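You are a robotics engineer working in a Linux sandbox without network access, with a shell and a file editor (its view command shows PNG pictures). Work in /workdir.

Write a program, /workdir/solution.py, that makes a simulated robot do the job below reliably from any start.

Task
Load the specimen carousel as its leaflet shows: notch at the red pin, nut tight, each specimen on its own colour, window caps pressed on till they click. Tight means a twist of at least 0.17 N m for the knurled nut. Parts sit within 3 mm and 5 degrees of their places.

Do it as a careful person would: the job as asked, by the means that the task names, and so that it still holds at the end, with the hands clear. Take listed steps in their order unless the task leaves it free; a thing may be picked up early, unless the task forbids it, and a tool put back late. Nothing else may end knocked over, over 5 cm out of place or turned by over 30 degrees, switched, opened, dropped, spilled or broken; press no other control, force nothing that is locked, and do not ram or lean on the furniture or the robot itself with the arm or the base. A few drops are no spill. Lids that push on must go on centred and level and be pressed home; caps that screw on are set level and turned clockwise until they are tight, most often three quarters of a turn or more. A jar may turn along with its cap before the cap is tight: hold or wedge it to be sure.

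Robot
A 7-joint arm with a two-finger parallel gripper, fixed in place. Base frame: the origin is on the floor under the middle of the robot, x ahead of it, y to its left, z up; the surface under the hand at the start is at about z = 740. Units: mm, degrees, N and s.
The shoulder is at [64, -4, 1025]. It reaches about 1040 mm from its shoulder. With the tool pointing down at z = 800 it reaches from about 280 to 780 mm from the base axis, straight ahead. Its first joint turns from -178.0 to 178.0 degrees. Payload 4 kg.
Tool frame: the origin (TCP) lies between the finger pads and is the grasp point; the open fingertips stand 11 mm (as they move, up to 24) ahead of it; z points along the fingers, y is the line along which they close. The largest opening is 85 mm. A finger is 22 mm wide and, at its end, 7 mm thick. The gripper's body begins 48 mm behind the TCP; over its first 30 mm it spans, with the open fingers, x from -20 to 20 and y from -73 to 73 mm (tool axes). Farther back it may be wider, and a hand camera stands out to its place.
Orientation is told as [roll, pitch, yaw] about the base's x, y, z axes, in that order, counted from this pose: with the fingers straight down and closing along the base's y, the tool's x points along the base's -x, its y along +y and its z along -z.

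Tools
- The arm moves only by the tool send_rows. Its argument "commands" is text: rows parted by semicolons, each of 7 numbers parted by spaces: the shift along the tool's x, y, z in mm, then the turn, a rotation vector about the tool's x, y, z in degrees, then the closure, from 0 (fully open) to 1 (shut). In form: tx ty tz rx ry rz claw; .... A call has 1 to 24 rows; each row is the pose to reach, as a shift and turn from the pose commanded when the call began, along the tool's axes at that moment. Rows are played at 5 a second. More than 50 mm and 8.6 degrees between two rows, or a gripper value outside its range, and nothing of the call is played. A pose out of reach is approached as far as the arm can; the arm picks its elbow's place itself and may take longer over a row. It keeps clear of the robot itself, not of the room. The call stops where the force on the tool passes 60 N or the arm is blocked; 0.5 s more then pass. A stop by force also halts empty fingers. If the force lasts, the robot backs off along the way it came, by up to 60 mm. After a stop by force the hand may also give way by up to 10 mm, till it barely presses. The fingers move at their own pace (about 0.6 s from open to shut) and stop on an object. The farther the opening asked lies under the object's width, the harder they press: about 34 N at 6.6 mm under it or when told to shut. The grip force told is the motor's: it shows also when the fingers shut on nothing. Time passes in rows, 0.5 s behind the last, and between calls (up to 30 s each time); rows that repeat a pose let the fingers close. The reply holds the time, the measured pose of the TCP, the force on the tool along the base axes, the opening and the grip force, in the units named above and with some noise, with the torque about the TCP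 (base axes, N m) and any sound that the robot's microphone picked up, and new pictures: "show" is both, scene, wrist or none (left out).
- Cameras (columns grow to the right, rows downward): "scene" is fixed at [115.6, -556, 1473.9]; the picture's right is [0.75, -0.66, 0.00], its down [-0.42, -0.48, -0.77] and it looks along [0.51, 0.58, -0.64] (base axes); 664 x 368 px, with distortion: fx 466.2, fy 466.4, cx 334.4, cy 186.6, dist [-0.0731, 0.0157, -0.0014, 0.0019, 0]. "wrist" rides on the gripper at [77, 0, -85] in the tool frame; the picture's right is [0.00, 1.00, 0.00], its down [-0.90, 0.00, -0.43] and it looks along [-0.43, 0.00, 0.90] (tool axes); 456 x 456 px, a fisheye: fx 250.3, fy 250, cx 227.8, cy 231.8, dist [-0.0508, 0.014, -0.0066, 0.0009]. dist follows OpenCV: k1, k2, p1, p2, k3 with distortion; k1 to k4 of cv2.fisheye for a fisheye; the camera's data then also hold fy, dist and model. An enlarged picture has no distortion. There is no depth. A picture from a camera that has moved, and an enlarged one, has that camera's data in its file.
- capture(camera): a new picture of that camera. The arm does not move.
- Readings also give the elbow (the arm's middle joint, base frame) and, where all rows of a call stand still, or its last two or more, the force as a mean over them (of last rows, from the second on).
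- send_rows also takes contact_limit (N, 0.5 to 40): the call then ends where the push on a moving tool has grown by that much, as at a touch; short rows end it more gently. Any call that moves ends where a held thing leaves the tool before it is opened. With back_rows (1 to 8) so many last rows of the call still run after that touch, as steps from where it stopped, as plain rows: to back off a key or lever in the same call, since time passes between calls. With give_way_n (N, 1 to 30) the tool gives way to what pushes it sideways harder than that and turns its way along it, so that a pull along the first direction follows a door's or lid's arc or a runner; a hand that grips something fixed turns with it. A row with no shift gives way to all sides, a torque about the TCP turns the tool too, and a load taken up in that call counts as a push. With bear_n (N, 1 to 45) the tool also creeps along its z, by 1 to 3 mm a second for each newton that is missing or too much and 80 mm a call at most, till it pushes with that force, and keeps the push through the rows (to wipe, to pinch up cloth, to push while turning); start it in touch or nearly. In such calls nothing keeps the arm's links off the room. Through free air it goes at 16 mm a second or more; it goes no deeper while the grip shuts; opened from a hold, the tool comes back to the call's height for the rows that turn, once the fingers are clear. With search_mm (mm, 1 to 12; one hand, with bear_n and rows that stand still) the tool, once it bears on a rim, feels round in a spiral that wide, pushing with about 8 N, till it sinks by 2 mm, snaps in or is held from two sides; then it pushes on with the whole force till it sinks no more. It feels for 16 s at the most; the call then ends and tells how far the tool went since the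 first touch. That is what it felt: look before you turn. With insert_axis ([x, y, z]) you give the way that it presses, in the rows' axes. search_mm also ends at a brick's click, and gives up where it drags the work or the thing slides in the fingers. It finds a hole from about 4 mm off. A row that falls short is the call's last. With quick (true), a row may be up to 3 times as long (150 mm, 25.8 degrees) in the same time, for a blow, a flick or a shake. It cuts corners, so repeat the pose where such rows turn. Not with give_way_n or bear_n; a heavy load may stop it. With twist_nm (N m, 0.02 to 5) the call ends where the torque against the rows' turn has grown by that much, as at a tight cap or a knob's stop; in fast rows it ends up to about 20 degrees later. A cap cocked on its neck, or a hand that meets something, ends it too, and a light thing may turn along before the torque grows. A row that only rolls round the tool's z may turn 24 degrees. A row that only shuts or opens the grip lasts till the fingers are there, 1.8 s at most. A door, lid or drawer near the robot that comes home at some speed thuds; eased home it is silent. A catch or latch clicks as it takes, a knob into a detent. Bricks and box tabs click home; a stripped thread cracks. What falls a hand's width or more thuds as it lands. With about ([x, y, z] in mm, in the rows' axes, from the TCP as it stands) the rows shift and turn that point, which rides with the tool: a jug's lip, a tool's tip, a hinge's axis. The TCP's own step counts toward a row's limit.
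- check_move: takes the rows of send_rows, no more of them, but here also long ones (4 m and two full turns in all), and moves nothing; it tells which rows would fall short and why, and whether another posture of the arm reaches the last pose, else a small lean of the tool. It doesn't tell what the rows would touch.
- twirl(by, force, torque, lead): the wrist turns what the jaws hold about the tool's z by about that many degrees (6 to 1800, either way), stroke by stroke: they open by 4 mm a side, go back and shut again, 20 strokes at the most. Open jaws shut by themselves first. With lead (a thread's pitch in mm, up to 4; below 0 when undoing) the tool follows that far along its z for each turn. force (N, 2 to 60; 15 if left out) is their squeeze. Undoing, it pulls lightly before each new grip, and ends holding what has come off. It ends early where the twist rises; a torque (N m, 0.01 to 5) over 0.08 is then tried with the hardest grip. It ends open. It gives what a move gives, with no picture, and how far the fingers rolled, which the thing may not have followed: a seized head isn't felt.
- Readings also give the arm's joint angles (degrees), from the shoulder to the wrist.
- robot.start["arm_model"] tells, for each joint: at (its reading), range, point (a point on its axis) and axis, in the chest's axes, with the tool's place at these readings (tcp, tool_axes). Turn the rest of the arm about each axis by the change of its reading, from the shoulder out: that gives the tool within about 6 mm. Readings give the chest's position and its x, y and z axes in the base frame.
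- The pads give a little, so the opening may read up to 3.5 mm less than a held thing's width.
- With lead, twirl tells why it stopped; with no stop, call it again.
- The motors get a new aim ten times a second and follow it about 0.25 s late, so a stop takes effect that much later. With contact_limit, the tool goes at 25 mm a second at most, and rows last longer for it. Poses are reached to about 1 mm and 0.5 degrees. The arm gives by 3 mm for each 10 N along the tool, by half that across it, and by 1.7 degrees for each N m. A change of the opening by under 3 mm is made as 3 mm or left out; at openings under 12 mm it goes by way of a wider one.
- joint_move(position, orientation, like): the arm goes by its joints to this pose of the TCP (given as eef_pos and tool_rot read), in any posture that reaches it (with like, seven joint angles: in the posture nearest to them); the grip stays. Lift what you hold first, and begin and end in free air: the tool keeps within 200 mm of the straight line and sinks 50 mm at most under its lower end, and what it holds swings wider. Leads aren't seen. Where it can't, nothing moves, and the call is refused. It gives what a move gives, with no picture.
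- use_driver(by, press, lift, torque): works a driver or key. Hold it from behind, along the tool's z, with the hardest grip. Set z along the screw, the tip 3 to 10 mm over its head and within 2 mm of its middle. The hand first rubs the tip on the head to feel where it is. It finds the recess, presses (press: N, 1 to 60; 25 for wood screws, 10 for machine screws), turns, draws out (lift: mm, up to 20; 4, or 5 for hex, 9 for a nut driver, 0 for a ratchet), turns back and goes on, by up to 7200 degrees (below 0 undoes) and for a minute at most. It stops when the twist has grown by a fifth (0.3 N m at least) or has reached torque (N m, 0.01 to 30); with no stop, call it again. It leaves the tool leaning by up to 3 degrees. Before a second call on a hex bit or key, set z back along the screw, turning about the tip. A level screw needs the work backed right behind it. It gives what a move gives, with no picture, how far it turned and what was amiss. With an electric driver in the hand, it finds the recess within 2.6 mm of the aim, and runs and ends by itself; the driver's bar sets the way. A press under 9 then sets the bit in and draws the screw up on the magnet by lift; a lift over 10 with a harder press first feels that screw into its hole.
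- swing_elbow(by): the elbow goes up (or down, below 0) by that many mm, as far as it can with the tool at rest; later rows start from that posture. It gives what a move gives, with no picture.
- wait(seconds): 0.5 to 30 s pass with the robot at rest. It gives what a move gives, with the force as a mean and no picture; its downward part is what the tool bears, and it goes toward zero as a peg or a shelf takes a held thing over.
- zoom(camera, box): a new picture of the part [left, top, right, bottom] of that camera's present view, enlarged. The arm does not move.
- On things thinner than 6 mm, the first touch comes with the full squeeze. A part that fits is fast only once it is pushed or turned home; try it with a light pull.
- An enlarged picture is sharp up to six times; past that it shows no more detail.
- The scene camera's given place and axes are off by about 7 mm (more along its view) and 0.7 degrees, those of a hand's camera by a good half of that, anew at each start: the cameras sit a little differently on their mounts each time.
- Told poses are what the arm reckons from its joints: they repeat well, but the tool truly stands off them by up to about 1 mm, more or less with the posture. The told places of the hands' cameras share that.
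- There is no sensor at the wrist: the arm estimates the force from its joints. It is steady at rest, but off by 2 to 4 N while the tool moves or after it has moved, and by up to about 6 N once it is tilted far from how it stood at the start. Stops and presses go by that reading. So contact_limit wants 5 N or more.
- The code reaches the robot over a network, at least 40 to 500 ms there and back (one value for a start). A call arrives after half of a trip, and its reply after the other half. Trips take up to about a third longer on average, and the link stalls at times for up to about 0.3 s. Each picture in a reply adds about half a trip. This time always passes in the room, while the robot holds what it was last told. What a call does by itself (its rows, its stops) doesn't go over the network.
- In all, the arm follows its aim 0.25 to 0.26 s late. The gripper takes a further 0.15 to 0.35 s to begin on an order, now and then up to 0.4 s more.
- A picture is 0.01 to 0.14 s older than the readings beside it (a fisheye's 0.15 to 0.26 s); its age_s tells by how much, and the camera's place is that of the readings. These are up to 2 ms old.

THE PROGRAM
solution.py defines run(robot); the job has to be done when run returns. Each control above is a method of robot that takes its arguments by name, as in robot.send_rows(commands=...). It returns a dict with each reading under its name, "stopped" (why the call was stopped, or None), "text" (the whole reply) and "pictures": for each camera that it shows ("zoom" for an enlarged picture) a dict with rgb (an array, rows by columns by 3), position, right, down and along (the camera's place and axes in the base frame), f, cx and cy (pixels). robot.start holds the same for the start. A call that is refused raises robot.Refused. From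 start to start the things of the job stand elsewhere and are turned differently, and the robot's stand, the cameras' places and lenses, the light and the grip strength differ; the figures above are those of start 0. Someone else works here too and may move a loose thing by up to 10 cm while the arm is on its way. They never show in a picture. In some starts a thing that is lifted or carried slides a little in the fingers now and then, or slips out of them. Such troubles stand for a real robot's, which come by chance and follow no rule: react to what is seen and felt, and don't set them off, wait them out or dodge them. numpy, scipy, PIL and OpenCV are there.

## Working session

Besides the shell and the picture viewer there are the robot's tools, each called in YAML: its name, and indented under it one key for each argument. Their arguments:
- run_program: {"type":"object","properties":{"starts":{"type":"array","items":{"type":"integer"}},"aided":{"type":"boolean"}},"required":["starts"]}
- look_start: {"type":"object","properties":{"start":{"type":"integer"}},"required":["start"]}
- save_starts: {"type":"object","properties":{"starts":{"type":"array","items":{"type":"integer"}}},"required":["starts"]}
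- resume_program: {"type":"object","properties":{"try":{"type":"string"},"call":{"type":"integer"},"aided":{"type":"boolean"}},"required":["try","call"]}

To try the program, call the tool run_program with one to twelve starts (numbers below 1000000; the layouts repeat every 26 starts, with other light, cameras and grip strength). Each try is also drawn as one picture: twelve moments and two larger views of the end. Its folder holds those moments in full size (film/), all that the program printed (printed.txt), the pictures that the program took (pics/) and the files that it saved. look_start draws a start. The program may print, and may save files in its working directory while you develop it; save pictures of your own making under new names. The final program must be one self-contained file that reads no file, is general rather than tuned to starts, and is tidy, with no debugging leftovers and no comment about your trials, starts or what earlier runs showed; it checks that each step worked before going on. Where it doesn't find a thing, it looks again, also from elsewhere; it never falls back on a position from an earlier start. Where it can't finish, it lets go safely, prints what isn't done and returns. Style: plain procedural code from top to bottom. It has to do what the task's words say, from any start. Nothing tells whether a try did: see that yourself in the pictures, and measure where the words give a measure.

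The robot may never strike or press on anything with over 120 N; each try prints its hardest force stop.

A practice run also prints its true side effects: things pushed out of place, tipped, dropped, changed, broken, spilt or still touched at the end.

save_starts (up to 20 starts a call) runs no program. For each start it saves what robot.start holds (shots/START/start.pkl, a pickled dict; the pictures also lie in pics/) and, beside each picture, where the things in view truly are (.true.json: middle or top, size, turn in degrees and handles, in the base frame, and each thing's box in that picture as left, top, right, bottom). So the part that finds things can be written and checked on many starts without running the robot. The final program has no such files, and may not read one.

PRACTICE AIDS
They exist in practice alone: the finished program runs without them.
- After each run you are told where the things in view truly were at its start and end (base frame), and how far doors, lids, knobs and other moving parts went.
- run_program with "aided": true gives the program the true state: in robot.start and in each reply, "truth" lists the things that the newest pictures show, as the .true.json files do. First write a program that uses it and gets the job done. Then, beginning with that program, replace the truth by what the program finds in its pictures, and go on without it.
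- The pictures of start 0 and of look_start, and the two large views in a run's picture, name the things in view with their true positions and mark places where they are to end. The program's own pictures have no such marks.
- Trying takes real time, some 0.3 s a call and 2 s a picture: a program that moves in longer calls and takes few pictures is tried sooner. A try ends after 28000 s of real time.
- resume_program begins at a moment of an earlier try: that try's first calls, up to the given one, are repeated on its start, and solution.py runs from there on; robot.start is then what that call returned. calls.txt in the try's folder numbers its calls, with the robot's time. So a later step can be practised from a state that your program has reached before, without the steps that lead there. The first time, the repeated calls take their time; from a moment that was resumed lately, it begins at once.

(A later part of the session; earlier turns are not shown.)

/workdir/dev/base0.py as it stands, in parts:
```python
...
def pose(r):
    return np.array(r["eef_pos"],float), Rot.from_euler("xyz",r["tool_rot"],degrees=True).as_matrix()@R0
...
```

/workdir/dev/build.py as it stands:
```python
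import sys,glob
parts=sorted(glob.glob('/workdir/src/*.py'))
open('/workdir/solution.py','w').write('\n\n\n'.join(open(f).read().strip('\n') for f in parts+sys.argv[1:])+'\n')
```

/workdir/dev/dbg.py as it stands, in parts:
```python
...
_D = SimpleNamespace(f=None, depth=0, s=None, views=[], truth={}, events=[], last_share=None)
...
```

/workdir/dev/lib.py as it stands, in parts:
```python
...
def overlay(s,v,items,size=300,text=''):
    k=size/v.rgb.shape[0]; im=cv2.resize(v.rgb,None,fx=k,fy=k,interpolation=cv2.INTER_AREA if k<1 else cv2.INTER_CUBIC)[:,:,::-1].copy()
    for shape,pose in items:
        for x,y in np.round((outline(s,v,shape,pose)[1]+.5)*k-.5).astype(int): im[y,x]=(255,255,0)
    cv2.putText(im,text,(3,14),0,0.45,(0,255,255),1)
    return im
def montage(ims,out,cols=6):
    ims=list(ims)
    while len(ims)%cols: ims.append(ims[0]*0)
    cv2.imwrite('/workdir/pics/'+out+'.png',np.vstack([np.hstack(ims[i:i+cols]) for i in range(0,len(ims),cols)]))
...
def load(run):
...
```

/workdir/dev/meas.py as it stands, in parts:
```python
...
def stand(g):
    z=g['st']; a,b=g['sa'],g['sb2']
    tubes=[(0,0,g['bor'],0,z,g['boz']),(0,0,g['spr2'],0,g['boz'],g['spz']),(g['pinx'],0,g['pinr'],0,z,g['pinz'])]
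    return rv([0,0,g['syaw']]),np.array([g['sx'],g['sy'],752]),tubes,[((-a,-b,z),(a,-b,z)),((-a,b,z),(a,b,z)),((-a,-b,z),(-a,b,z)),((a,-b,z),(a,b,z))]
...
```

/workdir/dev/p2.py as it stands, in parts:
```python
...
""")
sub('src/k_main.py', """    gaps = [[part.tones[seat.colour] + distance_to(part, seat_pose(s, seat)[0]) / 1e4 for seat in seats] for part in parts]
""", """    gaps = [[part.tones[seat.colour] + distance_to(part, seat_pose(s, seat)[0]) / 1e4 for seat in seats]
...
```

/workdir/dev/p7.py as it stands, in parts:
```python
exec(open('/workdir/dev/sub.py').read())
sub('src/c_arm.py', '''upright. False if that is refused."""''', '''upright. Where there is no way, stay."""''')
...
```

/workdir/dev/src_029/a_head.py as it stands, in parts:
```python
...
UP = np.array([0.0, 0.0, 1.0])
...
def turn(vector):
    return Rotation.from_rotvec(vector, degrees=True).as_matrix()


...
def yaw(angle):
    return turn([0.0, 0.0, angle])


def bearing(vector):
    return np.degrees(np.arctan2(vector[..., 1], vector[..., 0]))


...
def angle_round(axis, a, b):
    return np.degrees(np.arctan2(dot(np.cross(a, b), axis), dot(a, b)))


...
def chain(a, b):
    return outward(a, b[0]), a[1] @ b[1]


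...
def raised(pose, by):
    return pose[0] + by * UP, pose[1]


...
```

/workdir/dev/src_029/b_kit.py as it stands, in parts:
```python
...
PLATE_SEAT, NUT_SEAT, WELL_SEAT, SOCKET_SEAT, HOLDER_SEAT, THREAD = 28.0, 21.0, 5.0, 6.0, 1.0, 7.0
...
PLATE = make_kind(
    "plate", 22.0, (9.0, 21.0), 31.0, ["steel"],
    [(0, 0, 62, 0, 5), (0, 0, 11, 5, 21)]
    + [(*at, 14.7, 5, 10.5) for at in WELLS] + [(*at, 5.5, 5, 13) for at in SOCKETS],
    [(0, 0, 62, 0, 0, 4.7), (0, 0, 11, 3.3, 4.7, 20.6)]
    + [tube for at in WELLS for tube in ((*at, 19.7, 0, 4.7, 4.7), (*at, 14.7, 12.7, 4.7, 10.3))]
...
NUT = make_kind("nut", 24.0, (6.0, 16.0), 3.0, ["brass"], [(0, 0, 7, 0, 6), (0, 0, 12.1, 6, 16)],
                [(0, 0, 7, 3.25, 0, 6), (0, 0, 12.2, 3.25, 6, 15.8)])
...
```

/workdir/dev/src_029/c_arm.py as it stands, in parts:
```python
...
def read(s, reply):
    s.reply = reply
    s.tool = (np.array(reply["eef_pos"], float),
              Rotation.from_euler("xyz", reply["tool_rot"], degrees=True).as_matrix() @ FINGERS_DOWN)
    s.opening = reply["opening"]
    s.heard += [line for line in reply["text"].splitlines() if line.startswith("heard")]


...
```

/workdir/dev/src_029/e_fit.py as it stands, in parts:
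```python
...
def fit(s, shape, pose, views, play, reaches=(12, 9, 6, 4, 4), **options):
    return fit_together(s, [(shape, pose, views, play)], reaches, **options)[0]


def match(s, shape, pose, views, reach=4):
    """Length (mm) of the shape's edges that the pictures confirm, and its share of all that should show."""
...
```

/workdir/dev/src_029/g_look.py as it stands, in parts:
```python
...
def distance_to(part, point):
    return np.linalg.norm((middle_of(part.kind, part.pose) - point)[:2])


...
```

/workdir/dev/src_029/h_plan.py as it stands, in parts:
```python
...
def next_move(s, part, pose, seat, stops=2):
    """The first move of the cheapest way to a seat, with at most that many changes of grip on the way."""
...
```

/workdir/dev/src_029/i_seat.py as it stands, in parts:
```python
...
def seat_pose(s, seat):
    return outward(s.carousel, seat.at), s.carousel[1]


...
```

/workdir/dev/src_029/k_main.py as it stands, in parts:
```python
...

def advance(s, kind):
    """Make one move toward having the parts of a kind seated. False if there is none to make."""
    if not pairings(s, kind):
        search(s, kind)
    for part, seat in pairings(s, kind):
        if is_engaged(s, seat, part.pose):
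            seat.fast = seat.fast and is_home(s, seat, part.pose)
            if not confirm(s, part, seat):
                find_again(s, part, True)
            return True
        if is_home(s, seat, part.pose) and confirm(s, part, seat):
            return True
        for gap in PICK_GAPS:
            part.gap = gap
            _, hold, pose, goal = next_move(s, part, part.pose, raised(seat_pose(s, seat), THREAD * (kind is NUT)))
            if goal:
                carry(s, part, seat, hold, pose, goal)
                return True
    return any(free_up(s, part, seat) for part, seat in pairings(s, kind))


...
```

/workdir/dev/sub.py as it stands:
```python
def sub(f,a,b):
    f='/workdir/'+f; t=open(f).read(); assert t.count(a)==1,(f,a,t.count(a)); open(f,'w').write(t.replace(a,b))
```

```bash
cd /workdir && awk '$1>=170 && $1<=235' runs/031_start76/trace.txt | cut -c1-330 | head -50; grep -n -B3 -A3 "search_mm" runs/016_start13/trace.txt | head -20 | cut -c1-330
```

```text
  172.9     match 1935 0.95 b[ 49.  215.2   0. ] tilt 0.0@-141 [v89]
  172.9     #90 send_rows {'contact_limit': 10} p [703.1, 215.3, 799.7] F [0.8, 0.6, 1.4] open 31.7 q [19, 65, 2, 43, -2, 73, 2] 
  174.7     #91 send_rows {'contact_limit': 8} p [703.6, 215.6, 787.7] F [-0.4, 0.8, 1.0] open 31.7 q [19, 65, 2, 44, -2, 70, 2] 
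  179.0   = True (pick) 
  179.0   put  ([651.1   0.8 780. ] lean 180) goal(final=True entry=31.0 drop=0.0 b[-2.5  0.2 28. ] tilt 0.0@-19)
  182.5     measure_hold 
  182.5     = [v95 False] (measure_hold) 
  182.5     hold shift [-0.88, -0.95, -0.02] turn [-0.   0.5  0.3] share 0.87  err[-1.2  1.  -0.1] ttilt 0 
  182.5     has_room  ([652.6  -0.3 815.4] lean 0) -> True  
  182.5     insert  ([651.1   0.8 780. ] lean 180) goal(final=True entry=31.0 drop=0.0 b[-2.5  0.2 28. ] tilt 0.0@-19)
  184.2       #97 send_rows {'contact_limit': 7} p [652.3, -0.5, 815.5] F [-0.4, 1.9, 0.0] open 21.4 q [3, 51, 7, 71, -6, 59, 0] 
  189.6       #98 send_rows {'contact_limit': 7} p [652.3, -0.4, 815.3] F [-0.9, 2.1, 2.3] open 21.4 q [3, 51, 7, 71, -6, 59, 0] 
  191.2     = True (insert) 
  191.2   = True (put) 
  193.8   confirm  <plate steel 0.10 b[-2.5  0.2 28. ] tilt 0.0@-19 err[-0.9  0.8  0.5] ttilt 0> seat(plate steel)
  207.7       match 7038 0.95 b[-2.2  0.  28.1] tilt 0.1@-70 [v103 v105 v108]
  207.7       match 435 0.32 b[-2.3 -0.2 57.7] tilt 177.8@-21 [v103 v105 v108]
  207.7     looks_home  seat(plate steel) [v103 v105 v108] -> True  
  207.7     carousel shift [0.34, -0.19, 0.03] yaw -0.96 at [ 0.3 -0.2 28. ] share 6999 0.95
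  207.7     read_seats  [v103 v105 v108] -> [seat(nut brass) seat(mount red) seat(mount black) seat(mount green) seat(cap brass) seat(cap brass) seat(cap brass) seat(stub purple) seat(stub orange) seat(stub white) seat(stub brown) seat(stub yellow) seat(stub blue)]  
  207.7   = True (confirm) 
  207.7 = None (carry) 
  207.7 plan 1.1 goal(final=True entry=3.0 drop=0.0 b[-2.2  0.  56. ] tilt 0.0@-33) pitch 0 inhand [ 0.   0.  16.7] j [ 9. 64.  0. 49. -0. 68.  1.] [ 0. 49.  0. 71. -0. 60. -1.]
  207.7 carry  <nut brass 0.03 b[ 67.2 100.   -0. ] tilt 0.0@-126 err[-0.9  0.3 -0. ] ttilt 0> seat(nut brass) ([ 0.   0.  27.7] lean 0) ([651.5   0.6 808. ] lean 180) goal(final=True entry=3.0 drop=0.0 b[-2.2  0.  56. ] tilt 0.0@-33)
  207.7   pick  <nut brass 0.03 b[ 67.2 100.   -0. ] tilt 0.0@-126 err[-0.9  0.3 -0. ] ttilt 0> ([ 0.   0.  27.7] lean 0)
  212.6     match 127 0.93 b[ 66.1 100.2   0. ] tilt 0.0@-133 [v110]
  212.6     #111 send_rows {'contact_limit': 10} p [719.7, 100.3, 791.8] F [0.1, 0.1, 1.2] open 33.7 q [9, 63, 2, 48, -2, 69, 2] 
  214.4     #112 send_rows {'contact_limit': 8} p [719.8, 100.3, 779.2] F [1.3, 1.3, 1.5] open 33.7 q [9, 64, 2, 50, -2, 66, 2] 
  218.9   = True (pick) 
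  218.9   put  ([651.5   0.6 808. ] lean 180) goal(final=True entry=3.0 drop=0.0 b[-2.2  0.  56. ] tilt 0.0@-33)
  221.6     measure_hold 
  221.6     = [v116 False] (measure_hold) 
  221.6     hold shift [0.21, -1.0, 0.01] turn [-0.  0.  0.] share 0.95  err[-2.   0.3 -0.4] ttilt 0 
  221.6     carousel shift [-0.43, 0.37, -0.04] yaw -0.00 at [-0.1  0.2 28. ] share 886 0.94
  221.6     has_room  ([651.2  -0.1 835.7] lean 0) -> True  
  221.6     insert  ([651.    0.9 808. ] lean 180) goal(final=True entry=3.0 drop=0.0 b[-2.2  0.  56. ] tilt 0.0@-33)
  223.1       #118 send_rows {'contact_limit': 7} p [651.3, -0.4, 836.7] F [-1.0, 0.8, 1.2] open 24.8 q [2, 49, 5, 70, -5, 61, 2] stopped in row 6: touch
  225.3     = True (insert) 
  225.3   = True (put) 
  225.3   tighten 
  225.3     #119 twirl {'by': 1800, 'force': 15, 'torque': 0.25, 'lead': 1.0} p [651.9, -0.7, 835.6] F [0.8, 1.2, 1.2] open 37.0 q [21, 54, 45, 73, -39, 68, -166] fingers rolled: 910.0 | strokes: 6
57-  241.3     has_room  ([653.3  98.6 815.6] lean 0) -> True  
58-  241.3     insert  ([652.4  98.2 780. ] lean 180) goal(final=True entry=31.0 drop=0.0 b[-1.2  0.9 28. ] tilt 0.0@145)
59-  243.6       #116 send_rows {'contact_limit': 7} p [652.7, 98.1, 822.5] F [0.6, -1.1, 0.0] open 21.8 q [25, 54, 33, 69, -29, 65, 13] stopped in row 22: touch
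60:  249.0       #117 send_rows {'bear_n': 14, 'search_mm': 4, 'insert_axis': [0.0052, -0.0017, 1.0]} p [654.0, 97.9, 814.9] F [-0.1, -0.7, -0.7] open 21.1 q [24, 55, 32, 68, -29, 65, 13] the tool went since the first touch: [1.5, -0.2, -7.4] | stopped in row 8: it sank and bears again, or is held from two sides; the commanded p
61-  253.8     = True (insert) 
62-  253.8   = True (put) 
63-  257.1   confirm  <plate steel 0.07 b[-1.2  0.9 28. ] tilt 0.0@145> seat(plate steel)
```

```bash
cd /workdir && cat > dev/inject3.py <<'E'
_mh3 = measure_hold
def measure_hold(s):
    r = _mh3(s)
    if s.held.kind is PLATE and not getattr(s, "spoilt", False):
        s.spoilt = True
        a = [4.0, -4.0, 6.5, -2.5][int(abs(s.stand[0][0] + s.stand[0][1])) % 4]
        s.held.hold = chain((np.zeros(3), yaw(a)), s.held.hold); _D.events.append(f"INJECT yaw {a}")
    return r
_fill3 = fill
def fill(s, kind):
    return _fill3(s, kind) if kind is PLATE else False
E
python dev/build.py dev/dbg.py dev/inject3.py
```

```text
(no output)
```

run_program:
  starts: [76,13,2,5]
  aided: true

```text
start 76: the program ran to its end; ended at 211 s after 109 calls; force stops 0; side effects: none; picture: runs/032_start76/film.png
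truly, at the start (base frame, mm): carousel plate middle [704.0, 215.0, 762.0], turned -65.0 degrees; polished mount middle [528.0, 149.0, 761.0], turned -118.0 degrees; polished mount middle [577.0, 125.0, 761.0], turned -90.0 degrees; polished mount middle [503.0, 282.0, 754.0], turned 25.0 degrees; tall stub middle [638.0, -334.0, 749.0], turned 69.0 degrees; tall stub middle [817.0, -150.0, 749.0], turned 50.0 degrees; tall stub middle [545.0, -330.0, 749.0], turned 114.0 degrees; tall stub middle [472.0, -178.0, 749.0], turned -178.0 degrees; tall stub middle [601.0, -192.0, 761.0], turned -88.0 degrees; tall stub middle [777.0, 99.0, 761.0], turned -146.0 degrees; knurled nut middle [722.0, 100.0, 760.0], turned -90.0 degrees; window cap middle [729.0, -103.0, 762.0], turned 146.0 degrees; window cap middle [709.0, -171.0, 762.0], turned -124.0 degrees; window cap middle [739.0, -319.0, 758.0], turned 154.0 degrees; loading stand middle [652.0, 0.0, 781.0], turned -90.0 degrees; carousel kit board middle [652.0, 0.0, 750.0], turned -90.0 degrees
truly, at the end (base frame, mm): carousel plate middle [652.0, 0.0, 790.0], turned -90.0 degrees; polished mount middle [528.0, 149.0, 761.0], turned -118.0 degrees; polished mount middle [577.0, 125.0, 761.0], turned -90.0 degrees; polished mount middle [460.0, 331.0, 749.0], turned 57.0 degrees; tall stub middle [638.0, -334.0, 749.0], turned 69.0 degrees; tall stub middle [817.0, -150.0, 749.0], turned 50.0 degrees; tall stub middle [545.0, -330.0, 749.0], turned 114.0 degrees; tall stub middle [472.0, -178.0, 749.0], turned -178.0 degrees; tall stub middle [601.0, -192.0, 761.0], turned -88.0 degrees; tall stub middle [777.0, 99.0, 761.0], turned -146.0 degrees; knurled nut middle [722.0, 100.0, 760.0], turned -90.0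 degrees; window cap middle [729.0, -103.0, 762.0], turned 146.0 degrees; window cap middle [709.0, -171.0, 762.0], turned -124.0 degrees; window cap middle [739.0, -319.0, 758.0], turned 154.0 degrees; loading stand middle [652.0, 0.0, 781.0], turned -90.0 degrees; carousel kit board middle [652.0, 0.0, 750.0], turned -90.0 degrees
Not done: a nut is not in its seat, and the steps after it are left out
t=211 INJECT yaw 4.0

start 13: the program ran to its end; ended at 349 s after 151 calls; force stops 0; side effects: none; picture: runs/032_start13/film.png
truly, at the start (base frame, mm): carousel plate middle [704.0, 315.0, 762.0], turned -65.0 degrees; polished mount middle [577.0, 290.0, 761.0], turned -90.0 degrees; polished mount middle [577.0, 225.0, 761.0], turned -90.0 degrees; polished mount middle [502.0, 327.0, 749.0], turned -135.0 degrees; tall stub middle [520.0, -154.0, 761.0], turned 89.0 degrees; tall stub middle [762.0, 51.0, 761.0], turned -28.0 degrees; tall stub middle [585.0, -174.0, 761.0], turned 7.0 degrees; tall stub middle [537.0, -61.0, 761.0], turned -173.0 degrees; tall stub middle [505.0, -123.0, 749.0], turned 143.0 degrees; tall stub middle [584.0, -58.0, 761.0], turned -100.0 degrees; knurled nut middle [661.0, 205.0, 760.0], turned 82.0 degrees; window cap middle [714.0, -9.0, 762.0], turned 67.0 degrees; window cap middle [727.0, -85.0, 762.0], turned -90.0 degrees; window cap middle [738.0, -193.0, 762.0], turned 27.0 degrees; loading stand middle [652.0, 100.0, 781.0], turned -90.0 degrees; carousel kit board middle [652.0, 100.0, 750.0], turned -90.0 degrees
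truly, at the end (base frame, mm): carousel plate middle [652.0, 99.0, 790.0], turned -91.0 degrees; polished mount middle [577.0, 290.0, 761.0], turned -90.0 degrees; polished mount middle [577.0, 225.0, 761.0], turned -90.0 degrees; polished mount middle [502.0, 327.0, 749.0], turned -135.0 degrees; tall stub middle [520.0, -154.0, 761.0], turned 89.0 degrees; tall stub middle [762.0, 51.0, 761.0], turned -28.0 degrees; tall stub middle [585.0, -174.0, 761.0], turned 7.0 degrees; tall stub middle [537.0, -61.0, 761.0], turned -173.0 degrees; tall stub middle [505.0, -123.0, 749.0], turned 143.0 degrees; tall stub middle [584.0, -58.0, 761.0], turned -100.0 degrees; knurled nut middle [661.0, 205.0, 760.0], turned 82.0 degrees; window cap middle [714.0, -9.0, 762.0], turned 67.0 degrees; window cap middle [727.0, -85.0, 762.0], turned -90.0 degrees; window cap middle [738.0, -193.0, 762.0], turned 27.0 degrees; loading stand middle [652.0, 100.0, 781.0], turned -90.0 degrees; carousel kit board middle [652.0, 100.0, 750.0], turned -90.0 degrees
Not done: a nut is not in its seat, and the steps after it are left out
t=348 INJECT yaw 6.5; 203:search(plate); 245:looks_home(plate); 245:confirm(plate plate); 290:find_again(plate); 321:search(plate)

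start 2: the program ran to its end; ended at 217 s after 99 calls; force stops 0; side effects: none; picture: runs/032_start2/film.png
truly, at the start (base frame, mm): carousel plate middle [704.0, 215.0, 762.0], turned -65.0 degrees; polished mount middle [577.0, 190.0, 761.0], turned -90.0 degrees; polished mount middle [520.0, 140.0, 761.0], turned 77.0 degrees; polished mount middle [577.0, 255.0, 761.0], turned -90.0 degrees; tall stub middle [477.0, -248.0, 749.0], turned 70.0 degrees; tall stub middle [809.0, -121.0, 749.0], turned 68.0 degrees; tall stub middle [583.0, -186.0, 761.0], turned 106.0 degrees; tall stub middle [597.0, -244.0, 761.0], turned -149.0 degrees; tall stub middle [468.0, -191.0, 749.0], turned -3.0 degrees; tall stub middle [667.0, 92.0, 761.0], turned -135.0 degrees; knurled nut middle [758.0, 99.0, 760.0], turned -135.0 degrees; window cap middle [770.0, -50.0, 762.0], turned 155.0 degrees; window cap middle [727.0, -185.0, 762.0], turned -90.0 degrees; window cap middle [774.0, -239.0, 762.0], turned -104.0 degrees
truly, at the end (base frame, mm): carousel plate middle [652.0, 0.0, 790.0], turned -89.0 degrees; polished mount middle [577.0, 190.0, 761.0], turned -90.0 degrees; polished mount middle [520.0, 140.0, 761.0], turned 77.0 degrees; polished mount middle [577.0, 255.0, 761.0], turned -90.0 degrees; tall stub middle [477.0, -248.0, 749.0], turned 70.0 degrees; tall stub middle [809.0, -121.0, 749.0], turned 68.0 degrees; tall stub middle [583.0, -186.0, 761.0], turned 106.0 degrees; tall stub middle [597.0, -244.0, 761.0], turned -149.0 degrees; tall stub middle [468.0, -191.0, 749.0], turned -3.0 degrees; tall stub middle [667.0, 92.0, 761.0], turned -135.0 degrees; knurled nut middle [758.0, 99.0, 760.0], turned -135.0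 degrees; window cap middle [770.0, -50.0, 762.0], turned 155.0 degrees; window cap middle [727.0, -185.0, 762.0], turned -90.0 degrees; window cap middle [774.0, -239.0, 762.0], turned -104.0 degrees; loading stand middle [652.0, 0.0, 781.0], turned -90.0 degrees; carousel kit board middle [652.0, 0.0, 750.0], turned -90.0 degrees
Not done: a nut is not in its seat, and the steps after it are left out
t=216 INJECT yaw 6.5; 192:search(plate)

start 5: the program ran to its end; ended at 187 s after 100 calls; force stops 0; side effects: none; picture: runs/032_start5/film.png
truly, at the start (base frame, mm): carousel plate middle [704.0, 215.0, 762.0], turned -65.0 degrees; polished mount middle [577.0, 190.0, 761.0], turned -90.0 degrees; polished mount middle [577.0, 125.0, 761.0], turned -90.0 degrees; polished mount middle [577.0, 255.0, 761.0], turned -90.0 degrees; tall stub middle [565.0, -286.0, 761.0], turned 134.0 degrees; tall stub middle [589.0, -137.0, 761.0], turned -3.0 degrees; tall stub middle [497.0, -281.0, 749.0], turned -155.0 degrees; tall stub middle [574.0, -204.0, 761.0], turned -145.0 degrees; tall stub middle [509.0, -319.0, 749.0], turned -89.0 degrees; tall stub middle [557.0, -129.0, 761.0], turned 61.0 degrees; knurled nut middle [768.0, 49.0, 760.0], turned -64.0 degrees; window cap middle [731.0, -97.0, 762.0], turned 129.0 degrees; window cap middle [760.0, -189.0, 762.0], turned -94.0 degrees; window cap middle [766.0, -273.0, 762.0], turned 87.0 degrees
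truly, at the end (base frame, mm): carousel plate middle [652.0, -1.0, 790.0], turned -89.0 degrees; polished mount middle [577.0, 190.0, 761.0], turned -90.0 degrees; polished mount middle [577.0, 125.0, 761.0], turned -90.0 degrees; polished mount middle [577.0, 255.0, 761.0], turned -90.0 degrees; tall stub middle [565.0, -286.0, 761.0], turned 134.0 degrees; tall stub middle [589.0, -137.0, 761.0], turned -3.0 degrees; tall stub middle [497.0, -281.0, 749.0], turned -155.0 degrees; tall stub middle [574.0, -204.0, 761.0], turned -145.0 degrees; tall stub middle [509.0, -319.0, 749.0], turned -89.0 degrees; tall stub middle [557.0, -129.0, 761.0], turned 61.0 degrees; knurled nut middle [768.0, 49.0, 760.0], turned -64.0 degrees; window cap middle [731.0, -97.0, 762.0], turned 129.0 degrees; window cap middle [760.0, -189.0, 762.0], turned -94.0 degrees; window cap middle [766.0, -273.0, 762.0], turned 87.0 degrees; loading stand middle [652.0, 0.0, 781.0], turned -90.0 degrees; carousel kit board middle [652.0, 0.0, 750.0], turned -90.0 degrees
Not done: a nut is not in its seat, and the steps after it are left out
t=187 INJECT yaw 4.0
```

```bash
cd /workdir && for r in 76 13 2 5; do echo == $r; awk '/  insert /{f=1} f{print} /= (True|False) \(insert\)/{f=0}' runs/032_start$r/trace.txt | cut -c1-290; grep "hold shift\|looks_home\|(inspect)" runs/032_start$r/trace.txt | grep -v "mount\|stub\|cap\|nut" | cut -c1-200; done
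```

```text
== 76
  178.3     insert  ([651.4   0.7 780. ] lean 180) goal(final=True entry=31.0 drop=0.0 b[-1.6  0.4 28. ] tilt 0.0@-63)
  179.9       #97 send_rows {'contact_limit': 7} p [652.0, -0.3, 816.4] F [-1.9, 1.0, 3.2] open 21.1 q [3, 50, 6, 72, -5, 58, 3] 
  185.3       #98 send_rows {'contact_limit': 7} p [652.0, -0.2, 816.3] F [-2.9, 0.9, 5.5] open 21.1 q [3, 50, 6, 72, -5, 58, 3] 
  186.9     = True (insert) 
   47.5   = <plate steel 0.10 b[ 49.7 215.1   0. ] tilt 0.0@-131 err[-0.7  0.2  0.5] ttilt 0> (inspect) 9cpu
  178.3     hold shift [-0.55, -0.98, -0.01] turn [-0.   0.2  0.5] share 0.88  err[-1.2  1.3  0.3] ttilt 1 
  203.2     looks_home  seat(plate steel) [v103 v105 v108] -> True  
== 13
  186.4     insert  ([652.5  98.3 780. ] lean 180) goal(final=True entry=31.0 drop=0.0 b[-1.3  0.8 28. ] tilt 0.0@169)
  188.6       #88 send_rows {'contact_limit': 7} p [652.0, 98.4, 825.0] F [0.6, -0.5, -1.4] open 21.1 q [4, 52, -11, 68, 10, 62, -4] stopped in row 21: touch
  193.6       #89 send_rows {'bear_n': 14, 'search_mm': 4, 'insert_axis': [0.0087, 0.0, 1.0]} p [650.6, 98.2, 824.2] F [0.9, -0.2, -0.9] open 21.1 q [4, 50, -11, 72, 10, 57, -4] the tool went since the first touch: [-1.3, -0.3, -0.9] | stopped in row 8: it sank and bears again, or is held 
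  204.2       #91 send_rows {'contact_limit': 7} p [650.6, 98.1, 824.3] F [-0.1, -0.1, -1.9] open 21.1 q [4, 50, -12, 72, 10, 57, -2] stopped in row 8: touch
  208.0       #93 send_rows {'contact_limit': 7} p [650.6, 98.1, 824.4] F [0.2, -0.4, -1.6] open 21.1 q [4, 50, -10, 72, 9, 57, -7] stopped in row 9: touch
  211.9       #95 send_rows {'contact_limit': 7} p [650.7, 98.0, 824.2] F [-0.8, -0.1, -1.0] open 21.1 q [3, 50, -12, 72, 11, 57, 0] stopped in row 8: touch
  215.6       #97 send_rows {'contact_limit': 7} p [650.8, 98.5, 824.6] F [-0.4, -0.5, -0.4] open 21.1 q [5, 50, -9, 71, 8, 57, -8] stopped in row 9: touch
  219.6       #99 send_rows {'contact_limit': 7} p [650.7, 98.3, 824.5] F [-0.1, -1.4, -0.8] open 21.1 q [3, 50, -12, 71, 11, 57, 2] stopped in row 9: touch
  223.5       #101 send_rows {'contact_limit': 7} p [650.7, 98.5, 824.2] F [-0.1, -0.9, -0.8] open 21.1 q [5, 50, -8, 72, 8, 57, -10] stopped in row 9: touch
  226.2     = True (insert) 
  311.3     insert  ([652.5  98.3 780. ] lean 180) goal(final=True entry=31.0 drop=0.0 b[-1.3  0.8 28. ] tilt 0.0@169)
  313.6       #140 send_rows {'contact_limit': 7} p [651.6, 99.1, 830.4] F [-0.6, -0.6, -3.5] open 21.1 q [4, 52, -12, 68, 11, 62, -21] stopped in row 16: touch
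  317.6       #141 send_rows {'bear_n': 14, 'search_mm': 4, 'insert_axis': [0.0052, -0.0035, 1.0]} p [651.4, 98.5, 815.7] F [-1.2, -0.5, -0.8] open 21.1 q [3, 52, -12, 69, 11, 60, -18] the tool went since the first touch: [-0.1, -0.9, -8.2] | stopped in row 8: it sank and bears again, or i
  321.3     = True (insert) 
   55.5   = <plate steel 0.07 b[ 50.2 215.3  -0. ] tilt 0.0@-145 err[ 0.6 -2.4  0.5] ttilt 0> (inspect) 9cpu
  186.4     hold shift [0.41, 0.35, 0.0] turn [-0.   0.4  0.3] share 0.87  err[-0.1 -1.   0.3] ttilt 0 
  245.0     looks_home  seat(plate steel) [v105 v107 v110] -> False  
  252.6     = <plate steel 0.07 b[-1.6 -0.3 36.3] tilt 3.4@179 err[-0.4 -1.8 -0.2] ttilt 3> (inspect) 7cpu
  289.7       = <plate steel 0.06 b[-1.8  0.3 36.5] tilt 3.5@178 err[-0.6 -1.2 -0. ] ttilt 3> (inspect) 8cpu
  311.3     hold shift [0.0, 0.67, -0.13] turn [-0.   0.4  0.8] share 0.88  err[-0.2 -0.9 -0.4] ttilt 0 
  340.1     looks_home  seat(plate steel) [v145 v147 v150] -> True  
== 2
  173.4     insert  ([652.   -1.7 780. ] lean 180) goal(final=True entry=31.0 drop=0.0 b[-1.1  0.7 28. ] tilt 0.0@-141)
  175.3       #88 send_rows {'contact_limit': 7} p [651.3, -1.1, 824.0] F [-1.9, 0.4, 0.1] open 21.1 q [-4, 51, -7, 70, 6, 60, -2] stopped in row 21: touch
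  180.3       #89 send_rows {'bear_n': 14, 'search_mm': 4, 'insert_axis': [0.0122, 0.0052, 0.9999]} p [650.3, -0.6, 814.6] F [0.1, -0.3, -0.1] open 21.1 q [-4, 50, -7, 73, 6, 56, -3] the tool went since the first touch: [-1.3, 0.5, -9.4] | stopped in row 8: it sank and bears again, or is h
  192.0     = True (insert) 
   50.5   = <plate steel 0.10 b[ 50.6 215.6  -0. ] tilt 0.0@177 err[ 0.3 -1.9  0.5] ttilt 0> (inspect) 9cpu
  173.4     hold shift [0.03, 0.5, -0.08] turn [-0.   0.4  0.3] share 0.85  err[-0.9 -1.  -0.8] ttilt 0 
  209.0     looks_home  seat(plate steel) [v93 v95 v98] -> True  
== 5
  155.9     insert  ([652.8  -0.8 780. ] lean 180) goal(final=True entry=31.0 drop=0.0 b[-1.1  0.4 28. ] tilt 0.0@-126)
  157.4       #88 send_rows {'contact_limit': 7} p [652.5, -0.0, 816.7] F [0.6, 0.5, 0.6] open 21.2 q [-5, 52, -9, 70, 8, 60, -6] 
  162.8       #89 send_rows {'contact_limit': 7} p [652.8, -0.1, 816.4] F [0.2, 0.4, 3.2] open 21.2 q [-4, 52, -9, 70, 8, 60, -6] 
  164.3     = True (insert) 
   46.3   = <plate steel 0.09 b[ 50.6 215.2   0. ] tilt 0.0@-161 err[ 0.7 -1.   0.5] ttilt 0> (inspect) 9cpu
  155.9     hold shift [0.29, 0.83, -0.16] turn [-0.   0.3  0.3] share 0.88  err[ 0.5 -0.3 -0.1] ttilt 0 
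  180.3     looks_home  seat(plate steel) [v94 v96 v99] -> True  
```

```bash
cd /workdir && cat > /tmp/t.py <<'E'
exec(open('/workdir/dev/lib.py').read())
s=load('032_start13')
print(sorted(s.views))
vs=[s.views[n] for n in (105,107,110)]
best=[]
for a in range(-20,21,2):
    p=(s.stand[0]+[0,0,36.4], turn([0,-3.4,0])@yaw(a))
    q=fit(s,PLATE.shape,p,vs,[1,1,1,1,1,2])
    best.append((match(s,PLATE.shape,q,vs)[1],bearing(q[1][:,0])))
print(max(best))
ims=[overlay(s,s.views[n],[],460) for n in (86,105,107,110,138,147) if n in s.views]
montage(ims,'plate13',3)
E
python /tmp/t.py; awk '$1>=245 && $1<=312' runs/032_start13/trace.txt | cut -c1-200 | grep -v match
```

```text
[5, 7, 9, 11, 13, 15, 17, 19, 22, 24, 26, 28, 30, 32, 34, 36, 38, 40, 42, 44, 46, 48, 50, 52, 54, 56, 58, 60, 62, 64, 66, 68, 70, 72, 74, 76, 78, 80, 86, 105, 107, 110, 112, 114, 116, 118, 120, 122, 124, 126, 128, 130, 132, 138, 145, 147, 150]
(np.float64(0.9600843034488448), np.float64(4.148501896277769))
  245.0     looks_home  seat(plate steel) [v105 v107 v110] -> False  
  245.0   = False (confirm) 
  245.0   find_again  <plate steel 0.07 b[-1.3  0.8 28. ] tilt 0.0@169 err[ 0.5 -0.7 -8.5] ttilt 3> False
  245.0     inspect  [plate] [652.5  98.3 790.5]
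  252.6     = <plate steel 0.07 b[-1.6 -0.3 36.3] tilt 3.4@179 err[-0.4 -1.8 -0.2] ttilt 3> (inspect) 7cpu
  252.6     survey  [[-130 0] [-130 250] [70 250] [70 0] [70 -250] [-130 -250]]
  280.4     = [v116 v118 v120 v122 v124 v126] (survey) 
  280.4     take_stock  [v116 v118 v120 v122 v124 v126]
  280.4       spots spot(r20 [10. 41.]) spot(r19 [ 15. -37.]) spot(r18 [  61. -111.]) spot(r18 [  75. -184.]) spot(r18 [  86. -294.]) spot(r14 [  7. 103.]) spot(r13 [-76. 190.]) spot(r13 [-77. 123.]) 
  280.4       inspect  [plate] [651.6  97.2 798.8]
  289.7       = <plate steel 0.06 b[-1.8  0.3 36.5] tilt 3.5@178 err[-0.6 -1.2 -0. ] ttilt 3> (inspect) 8cpu
  289.7     = None (take_stock) 9cpu
  289.7   = None (find_again) 17cpu
  289.7 = None (carry) 18cpu
  289.7 plan 2.5 goal(final=True entry=31.0 drop=0.0 b[-1.3  0.8 28. ] tilt 0.0@169) pitch 0 inhand [ 0.   0.  20.8] j [ 10.  49.   0.  74.   1.  54. -11.] [  9.  52.   0.  69.   0.  59. -15.]
  289.7 carry  <plate steel 0.06 b[-1.8  0.3 36.5] tilt 3.5@178 err[-0.6 -1.2 -0. ] ttilt 3> seat(plate steel) ([ 0.   0.  35.8] lean 0) ([652.5  98.3 780. ] lean 180) goal(final=True entry=31.0 drop=
  289.7   pick  <plate steel 0.06 b[-1.8  0.3 36.5] tilt 3.5@178 err[-0.6 -1.2 -0. ] ttilt 3> ([ 0.   0.  35.8] lean 0)
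  301.8     #133 send_rows {'contact_limit': 10} p [650.3, 97.1, 836.3] F [0.6, -1.1, -0.8] open 30.9 q [4, 48, -11, 74, 12, 56, -18] 
  304.2     #134 send_rows {'contact_limit': 8} p [649.0, 98.4, 824.8] F [0.7, -1.5, 0.6] open 30.9 q [3, 50, -13, 74, 13, 55, -19] 
  309.4   = True (pick) 
  309.4   put  ([652.5  98.3 780. ] lean 180) goal(final=True entry=31.0 drop=0.0 b[-1.3  0.8 28. ] tilt 0.0@169)
  311.3     measure_hold 
  311.3     = [v138 False] (measure_hold) 
  311.3     hold shift [0.0, 0.67, -0.13] turn [-0.   0.4  0.8] share 0.88  err[-0.2 -0.9 -0.4] ttilt 0 
  311.3     has_room  ([652.   99.  816.3] lean 0) -> True  
  311.3     insert  ([652.5  98.3 780. ] lean 180) goal(final=True entry=31.0 drop=0.0 b[-1.3  0.8 28. ] tilt 0.0@169)
```

View /workdir/pics/plate13.png

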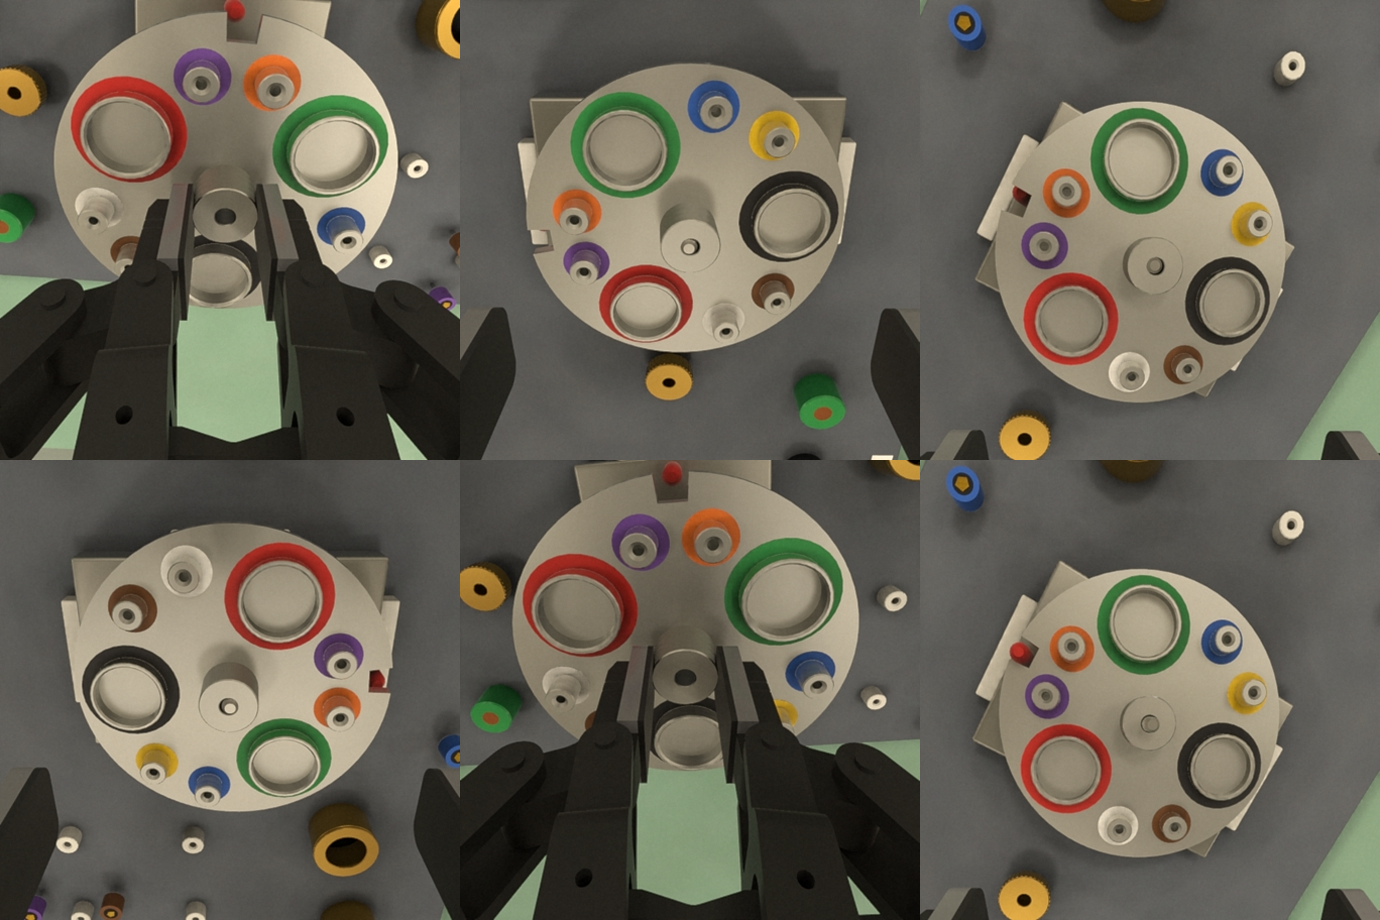

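```bash
cd /workdir && cp dev/src_029/*.py src/ && python - <<'E'
exec(open('/workdir/dev/sub.py').read())
sub('src/k_main.py', '''def advance(s, kind):
''', '''def aim_for(s, part, seat):
    """Where to set a part in: the nut on top of its thread, a plate that has missed the pin turned the other way."""
    at, axes = raised(seat_pose(s, seat), THREAD * (part.kind is NUT))
    if part.kind is PLATE and distance_to(part, at) < 5.0:
        axes = yaw(np.clip(angle_round(UP, part.pose[1][:, 0], axes[:, 0]), -3.0, 3.0)) @ axes
    return at, axes


def advance(s, kind):
''')
sub('src/k_main.py', "next_move(s, part, part.pose, raised(seat_pose(s, seat), THREAD * (kind is NUT)))", "next_move(s, part, part.pose, aim_for(s, part, seat))")
E
sed -n 90,165p src/h_plan.py
cat > dev/inject3.py <<'E'
_mh3 = measure_hold
def measure_hold(s):
    r = _mh3(s)
    if s.held.kind is PLATE:
        a = 6.5 if s.stand[0][1] > 50 else -5.5
        s.held.hold = chain((np.zeros(3), yaw(a)), s.held.hold); _D.events.append(f"INJECT yaw {a}")
    return r
_fill3 = fill
def fill(s, kind):
    return _fill3(s, kind) if kind is PLATE else False
E
python dev/build.py dev/dbg.py dev/inject3.py
```

```text
def resting_places(s, part, lying):
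    """Free places, as (pose, entry), where a part can be set down upright or on its side for a better grip."""
    kind = part.kind

    def room(point):
        return min([distance_to(other, point) - other.kind.radius for other in all_but(s, part)] + [90.0])

    def roomiest(places, z):
        return max((outward(s.board, [x, y, z]) for x, y in places), key=room)

    near = roomiest([(-215, y) for y in (0, 60, -60, 120, -120, 180, -180)], -BOARD_THICK)
    far = roomiest([(x, y) for x in (20, 60, -20) for y in (200, 240, 160)], 0.0)
    if lying:
        ways = [(near, 100), (near, -100), (far, 180), (far, 140)]
        return [(pose_about(kind, at + kind.radius * UP, yaw(bearing(at - s.shoulder) + side) @ turn([0, 90.0, 0])), 0)
                for at, side in ways if room(at) > kind.radius + 15]
    if kind is STUB:
        holders = [roomiest(HOLDERS[:3], HOLDER_SEAT), roomiest(HOLDERS[3:], HOLDER_SEAT)]
        return [((at, np.eye(3)), kind.entry) for at in holders if room(at) > 15]
    return [((at, s.stand[1]), 0) for at in (near, far) if room(at) > kind.radius + 10]


def next_move(s, part, pose, seat, stops=2):
    """The first move of the cheapest way to a seat, with at most that many changes of grip on the way."""
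    best = direct_move(s, part, pose, [make_goal(seat, part.kind.entry, final=True)])
    if best[0] < 11.0 or not stops:
        return best
    goals = []
    for lying in (False, True)[:1 + (stops == 2 and tilt_of(pose) > 50)]:
        for place, entry in resting_places(s, part, lying):
            cost = 4.0 + next_move(s, part, place, seat, int(lying))[0]
            goals += [make_goal(place, entry, cost, drop) for drop in ((0, 4, 8, 11) if lying else (0, 3))]
    return min([best, direct_move(s, part, pose, goals)], key=lambda move: move[0]) if goals else best


def set_down(s, kind, at, axes):
    """The pose of a part that is turned this way and just touches the board or table at a place."""
    pose = pose_about(kind, at, axes)
    return raised(pose, -height_over_floor(s, kind, pose))


def clearing_move(s, part):
    """A move that only brings a part, as it lies, to a free place."""
    places = [pose[0] for pose, _ in resting_places(s, part, True) if distance_to(part, pose[0]) > 40]
    goals = [make_goal(set_down(s, part.kind, at, yaw(spin) @ part.pose[1]), drop=drop)
             for at in places[::2] for spin in (0, 90, 180, 270) for drop in (0, 4)]
    return direct_move(s, part, part.pose, goals) if goals else (np.inf, None, None, None)


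def drag_stroke(s, part):
    """A pose with the shut fingertips on a part's top, and the way from there to open ground. None without room."""
    heights, body = relief(s, all_but(s, part)), np.vstack(part_solids(part.kind, part.pose))
    top = body[body[:, 2] > body[:, 2].max() - 0.5].mean(axis=0)
    clutter = cv2.GaussianBlur(np.clip(heights - inward(s.board, body)[:, 2].min() - 2, 0, 20), (0, 0), 15)

    def hindrance(way):
        path = stacked([(part.pose[0] + length * way, part.pose[1]) for length in (0, 4, 8, 12, 16)])
        gaps = np.minimum(headroom(s, heights, part.kind.filling, path), 0)
        return under(clutter, inward(s.board, top + 25 * way)) + (gaps[0] - gaps.min()) + way @ unit(top - s.shoulder)

    grips = [(top - axes @ [x, y, fingertip(0.0)], axes) for heading in range(0, 360, 15) for lean in (0, 20, -20, 40)
             for axes in [tool_axes(heading, lean)] for x in (-8, 0, 8) for y in (-4, 0, 4)]
    tools, hand = stacked(grips), hand_points(0.0)
    costs = strain(s, raised(tools, 30.0)) + angle_between(tools[1][..., 2], -UP) / 10 + setbacks(s, tools)
    for way in sorted([slanted(heading, 90) for heading in range(0, 360, 15)], key=hindrance):
        rooms = [headroom(s, grown(heights, 1), hand, (tools[0] + k * way, tools[1])) for k in (0, 10, 20, 30)]
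        total = np.where(np.min(rooms, axis=0) > -0.6, costs, np.inf) + (tools[0] - top) @ way / 4
        if np.isfinite(total.min()):
            return grips[total.argmin()], way
    return None
```

run_program:
  starts: [76,13]
  aided: true

```text
start 76: the program ran to its end; ended at 300 s after 149 calls; force stops 0; side effects: none; picture: runs/033_start76/film.png
truly, at the start (base frame, mm): carousel plate middle [704.0, 215.0, 762.0], turned -65.0 degrees; polished mount middle [528.0, 149.0, 761.0], turned -118.0 degrees; polished mount middle [577.0, 125.0, 761.0], turned -90.0 degrees; polished mount middle [503.0, 282.0, 754.0], turned 25.0 degrees; tall stub middle [638.0, -334.0, 749.0], turned 69.0 degrees; tall stub middle [817.0, -150.0, 749.0], turned 50.0 degrees; tall stub middle [545.0, -330.0, 749.0], turned 114.0 degrees; tall stub middle [472.0, -178.0, 749.0], turned -178.0 degrees; tall stub middle [601.0, -192.0, 761.0], turned -88.0 degrees; tall stub middle [777.0, 99.0, 761.0], turned -146.0 degrees; knurled nut middle [722.0, 100.0, 760.0], turned -90.0 degrees; window cap middle [729.0, -103.0, 762.0], turned 146.0 degrees; window cap middle [709.0, -171.0, 762.0], turned -124.0 degrees; window cap middle [739.0, -319.0, 758.0], turned 154.0 degrees; loading stand middle [652.0, 0.0, 781.0], turned -90.0 degrees; carousel kit board middle [652.0, 0.0, 750.0], turned -90.0 degrees
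truly, at the end (base frame, mm): carousel plate middle [651.0, 0.0, 790.0], turned -90.0 degrees; polished mount middle [528.0, 149.0, 761.0], turned -118.0 degrees; polished mount middle [577.0, 125.0, 761.0], turned -90.0 degrees; polished mount middle [503.0, 282.0, 754.0], turned 25.0 degrees; tall stub middle [638.0, -334.0, 749.0], turned 69.0 degrees; tall stub middle [817.0, -150.0, 749.0], turned 50.0 degrees; tall stub middle [545.0, -330.0, 749.0], turned 114.0 degrees; tall stub middle [472.0, -178.0, 749.0], turned -178.0 degrees; tall stub middle [601.0, -192.0, 761.0], turned -88.0 degrees; tall stub middle [777.0, 99.0, 761.0], turned -146.0 degrees; knurled nut middle [722.0, 100.0, 760.0], turned -90.0 degrees; window cap middle [729.0, -103.0, 762.0], turned 146.0 degrees; window cap middle [709.0, -171.0, 762.0], turned -124.0 degrees; window cap middle [739.0, -319.0, 758.0], turned 154.0 degrees; loading stand middle [652.0, 0.0, 781.0], turned -90.0 degrees; carousel kit board middle [652.0, 0.0, 750.0], turned -90.0 degrees
Not done: a nut is not in its seat, and the steps after it are left out
t=300 INJECT yaw -5.5; 192:search(plate); 208:looks_home(plate); 208:confirm(plate plate); 247:find_again(plate); INJECT yaw -5.5

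start 13: the program ran to its end; ended at 665 s after 263 calls; force stops 0; side effects: none; picture: runs/033_start13/film.png
truly, at the start (base frame, mm): carousel plate middle [704.0, 315.0, 762.0], turned -65.0 degrees; polished mount middle [577.0, 290.0, 761.0], turned -90.0 degrees; polished mount middle [577.0, 225.0, 761.0], turned -90.0 degrees; polished mount middle [502.0, 327.0, 749.0], turned -135.0 degrees; tall stub middle [520.0, -154.0, 761.0], turned 89.0 degrees; tall stub middle [762.0, 51.0, 761.0], turned -28.0 degrees; tall stub middle [585.0, -174.0, 761.0], turned 7.0 degrees; tall stub middle [537.0, -61.0, 761.0], turned -173.0 degrees; tall stub middle [505.0, -123.0, 749.0], turned 143.0 degrees; tall stub middle [584.0, -58.0, 761.0], turned -100.0 degrees; knurled nut middle [661.0, 205.0, 760.0], turned 82.0 degrees; window cap middle [714.0, -9.0, 762.0], turned 67.0 degrees; window cap middle [727.0, -85.0, 762.0], turned -90.0 degrees; window cap middle [738.0, -193.0, 762.0], turned 27.0 degrees; loading stand middle [652.0, 100.0, 781.0], turned -90.0 degrees; carousel kit board middle [652.0, 100.0, 750.0], turned -90.0 degrees
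truly, at the end (base frame, mm): carousel plate middle [652.0, 100.0, 790.0], turned -89.0 degrees; polished mount middle [577.0, 290.0, 761.0], turned -90.0 degrees; polished mount middle [577.0, 225.0, 761.0], turned -90.0 degrees; polished mount middle [502.0, 327.0, 749.0], turned -135.0 degrees; tall stub middle [520.0, -154.0, 761.0], turned 89.0 degrees; tall stub middle [762.0, 51.0, 761.0], turned -28.0 degrees; tall stub middle [585.0, -174.0, 761.0], turned 7.0 degrees; tall stub middle [537.0, -61.0, 761.0], turned -173.0 degrees; tall stub middle [505.0, -123.0, 749.0], turned 143.0 degrees; tall stub middle [584.0, -58.0, 761.0], turned -100.0 degrees; knurled nut middle [661.0, 205.0, 760.0], turned 82.0 degrees; window cap middle [714.0, -9.0, 762.0], turned 67.0 degrees; window cap middle [727.0, -85.0, 762.0], turned -90.0 degrees; window cap middle [738.0, -193.0, 762.0], turned 27.0 degrees; loading stand middle [652.0, 100.0, 781.0], turned -90.0 degrees; carousel kit board middle [652.0, 100.0, 750.0], turned -90.0 degrees
Not done: a nut is not in its seat, and the steps after it are left out
t=665 INJECT yaw 6.5; 204:search(plate); 223:looks_home(plate); 223:confirm(plate plate); 270:find_again(plate); INJECT yaw 6.5; 310:search(plate); 328:looks_home(plate); 328:confirm(plate plate); 374:find_again(plate); INJECT yaw 6.5; 421:search(plate); 443:looks_home(plate); 443:confirm(plate plate); 489:find_again(plate); INJECT yaw 6.5; 537:search(plate); 558:looks_home(plate); 558:confirm(plate plate); 604:find_again(plate); INJECT yaw 6.5; 638:search(plate)
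```

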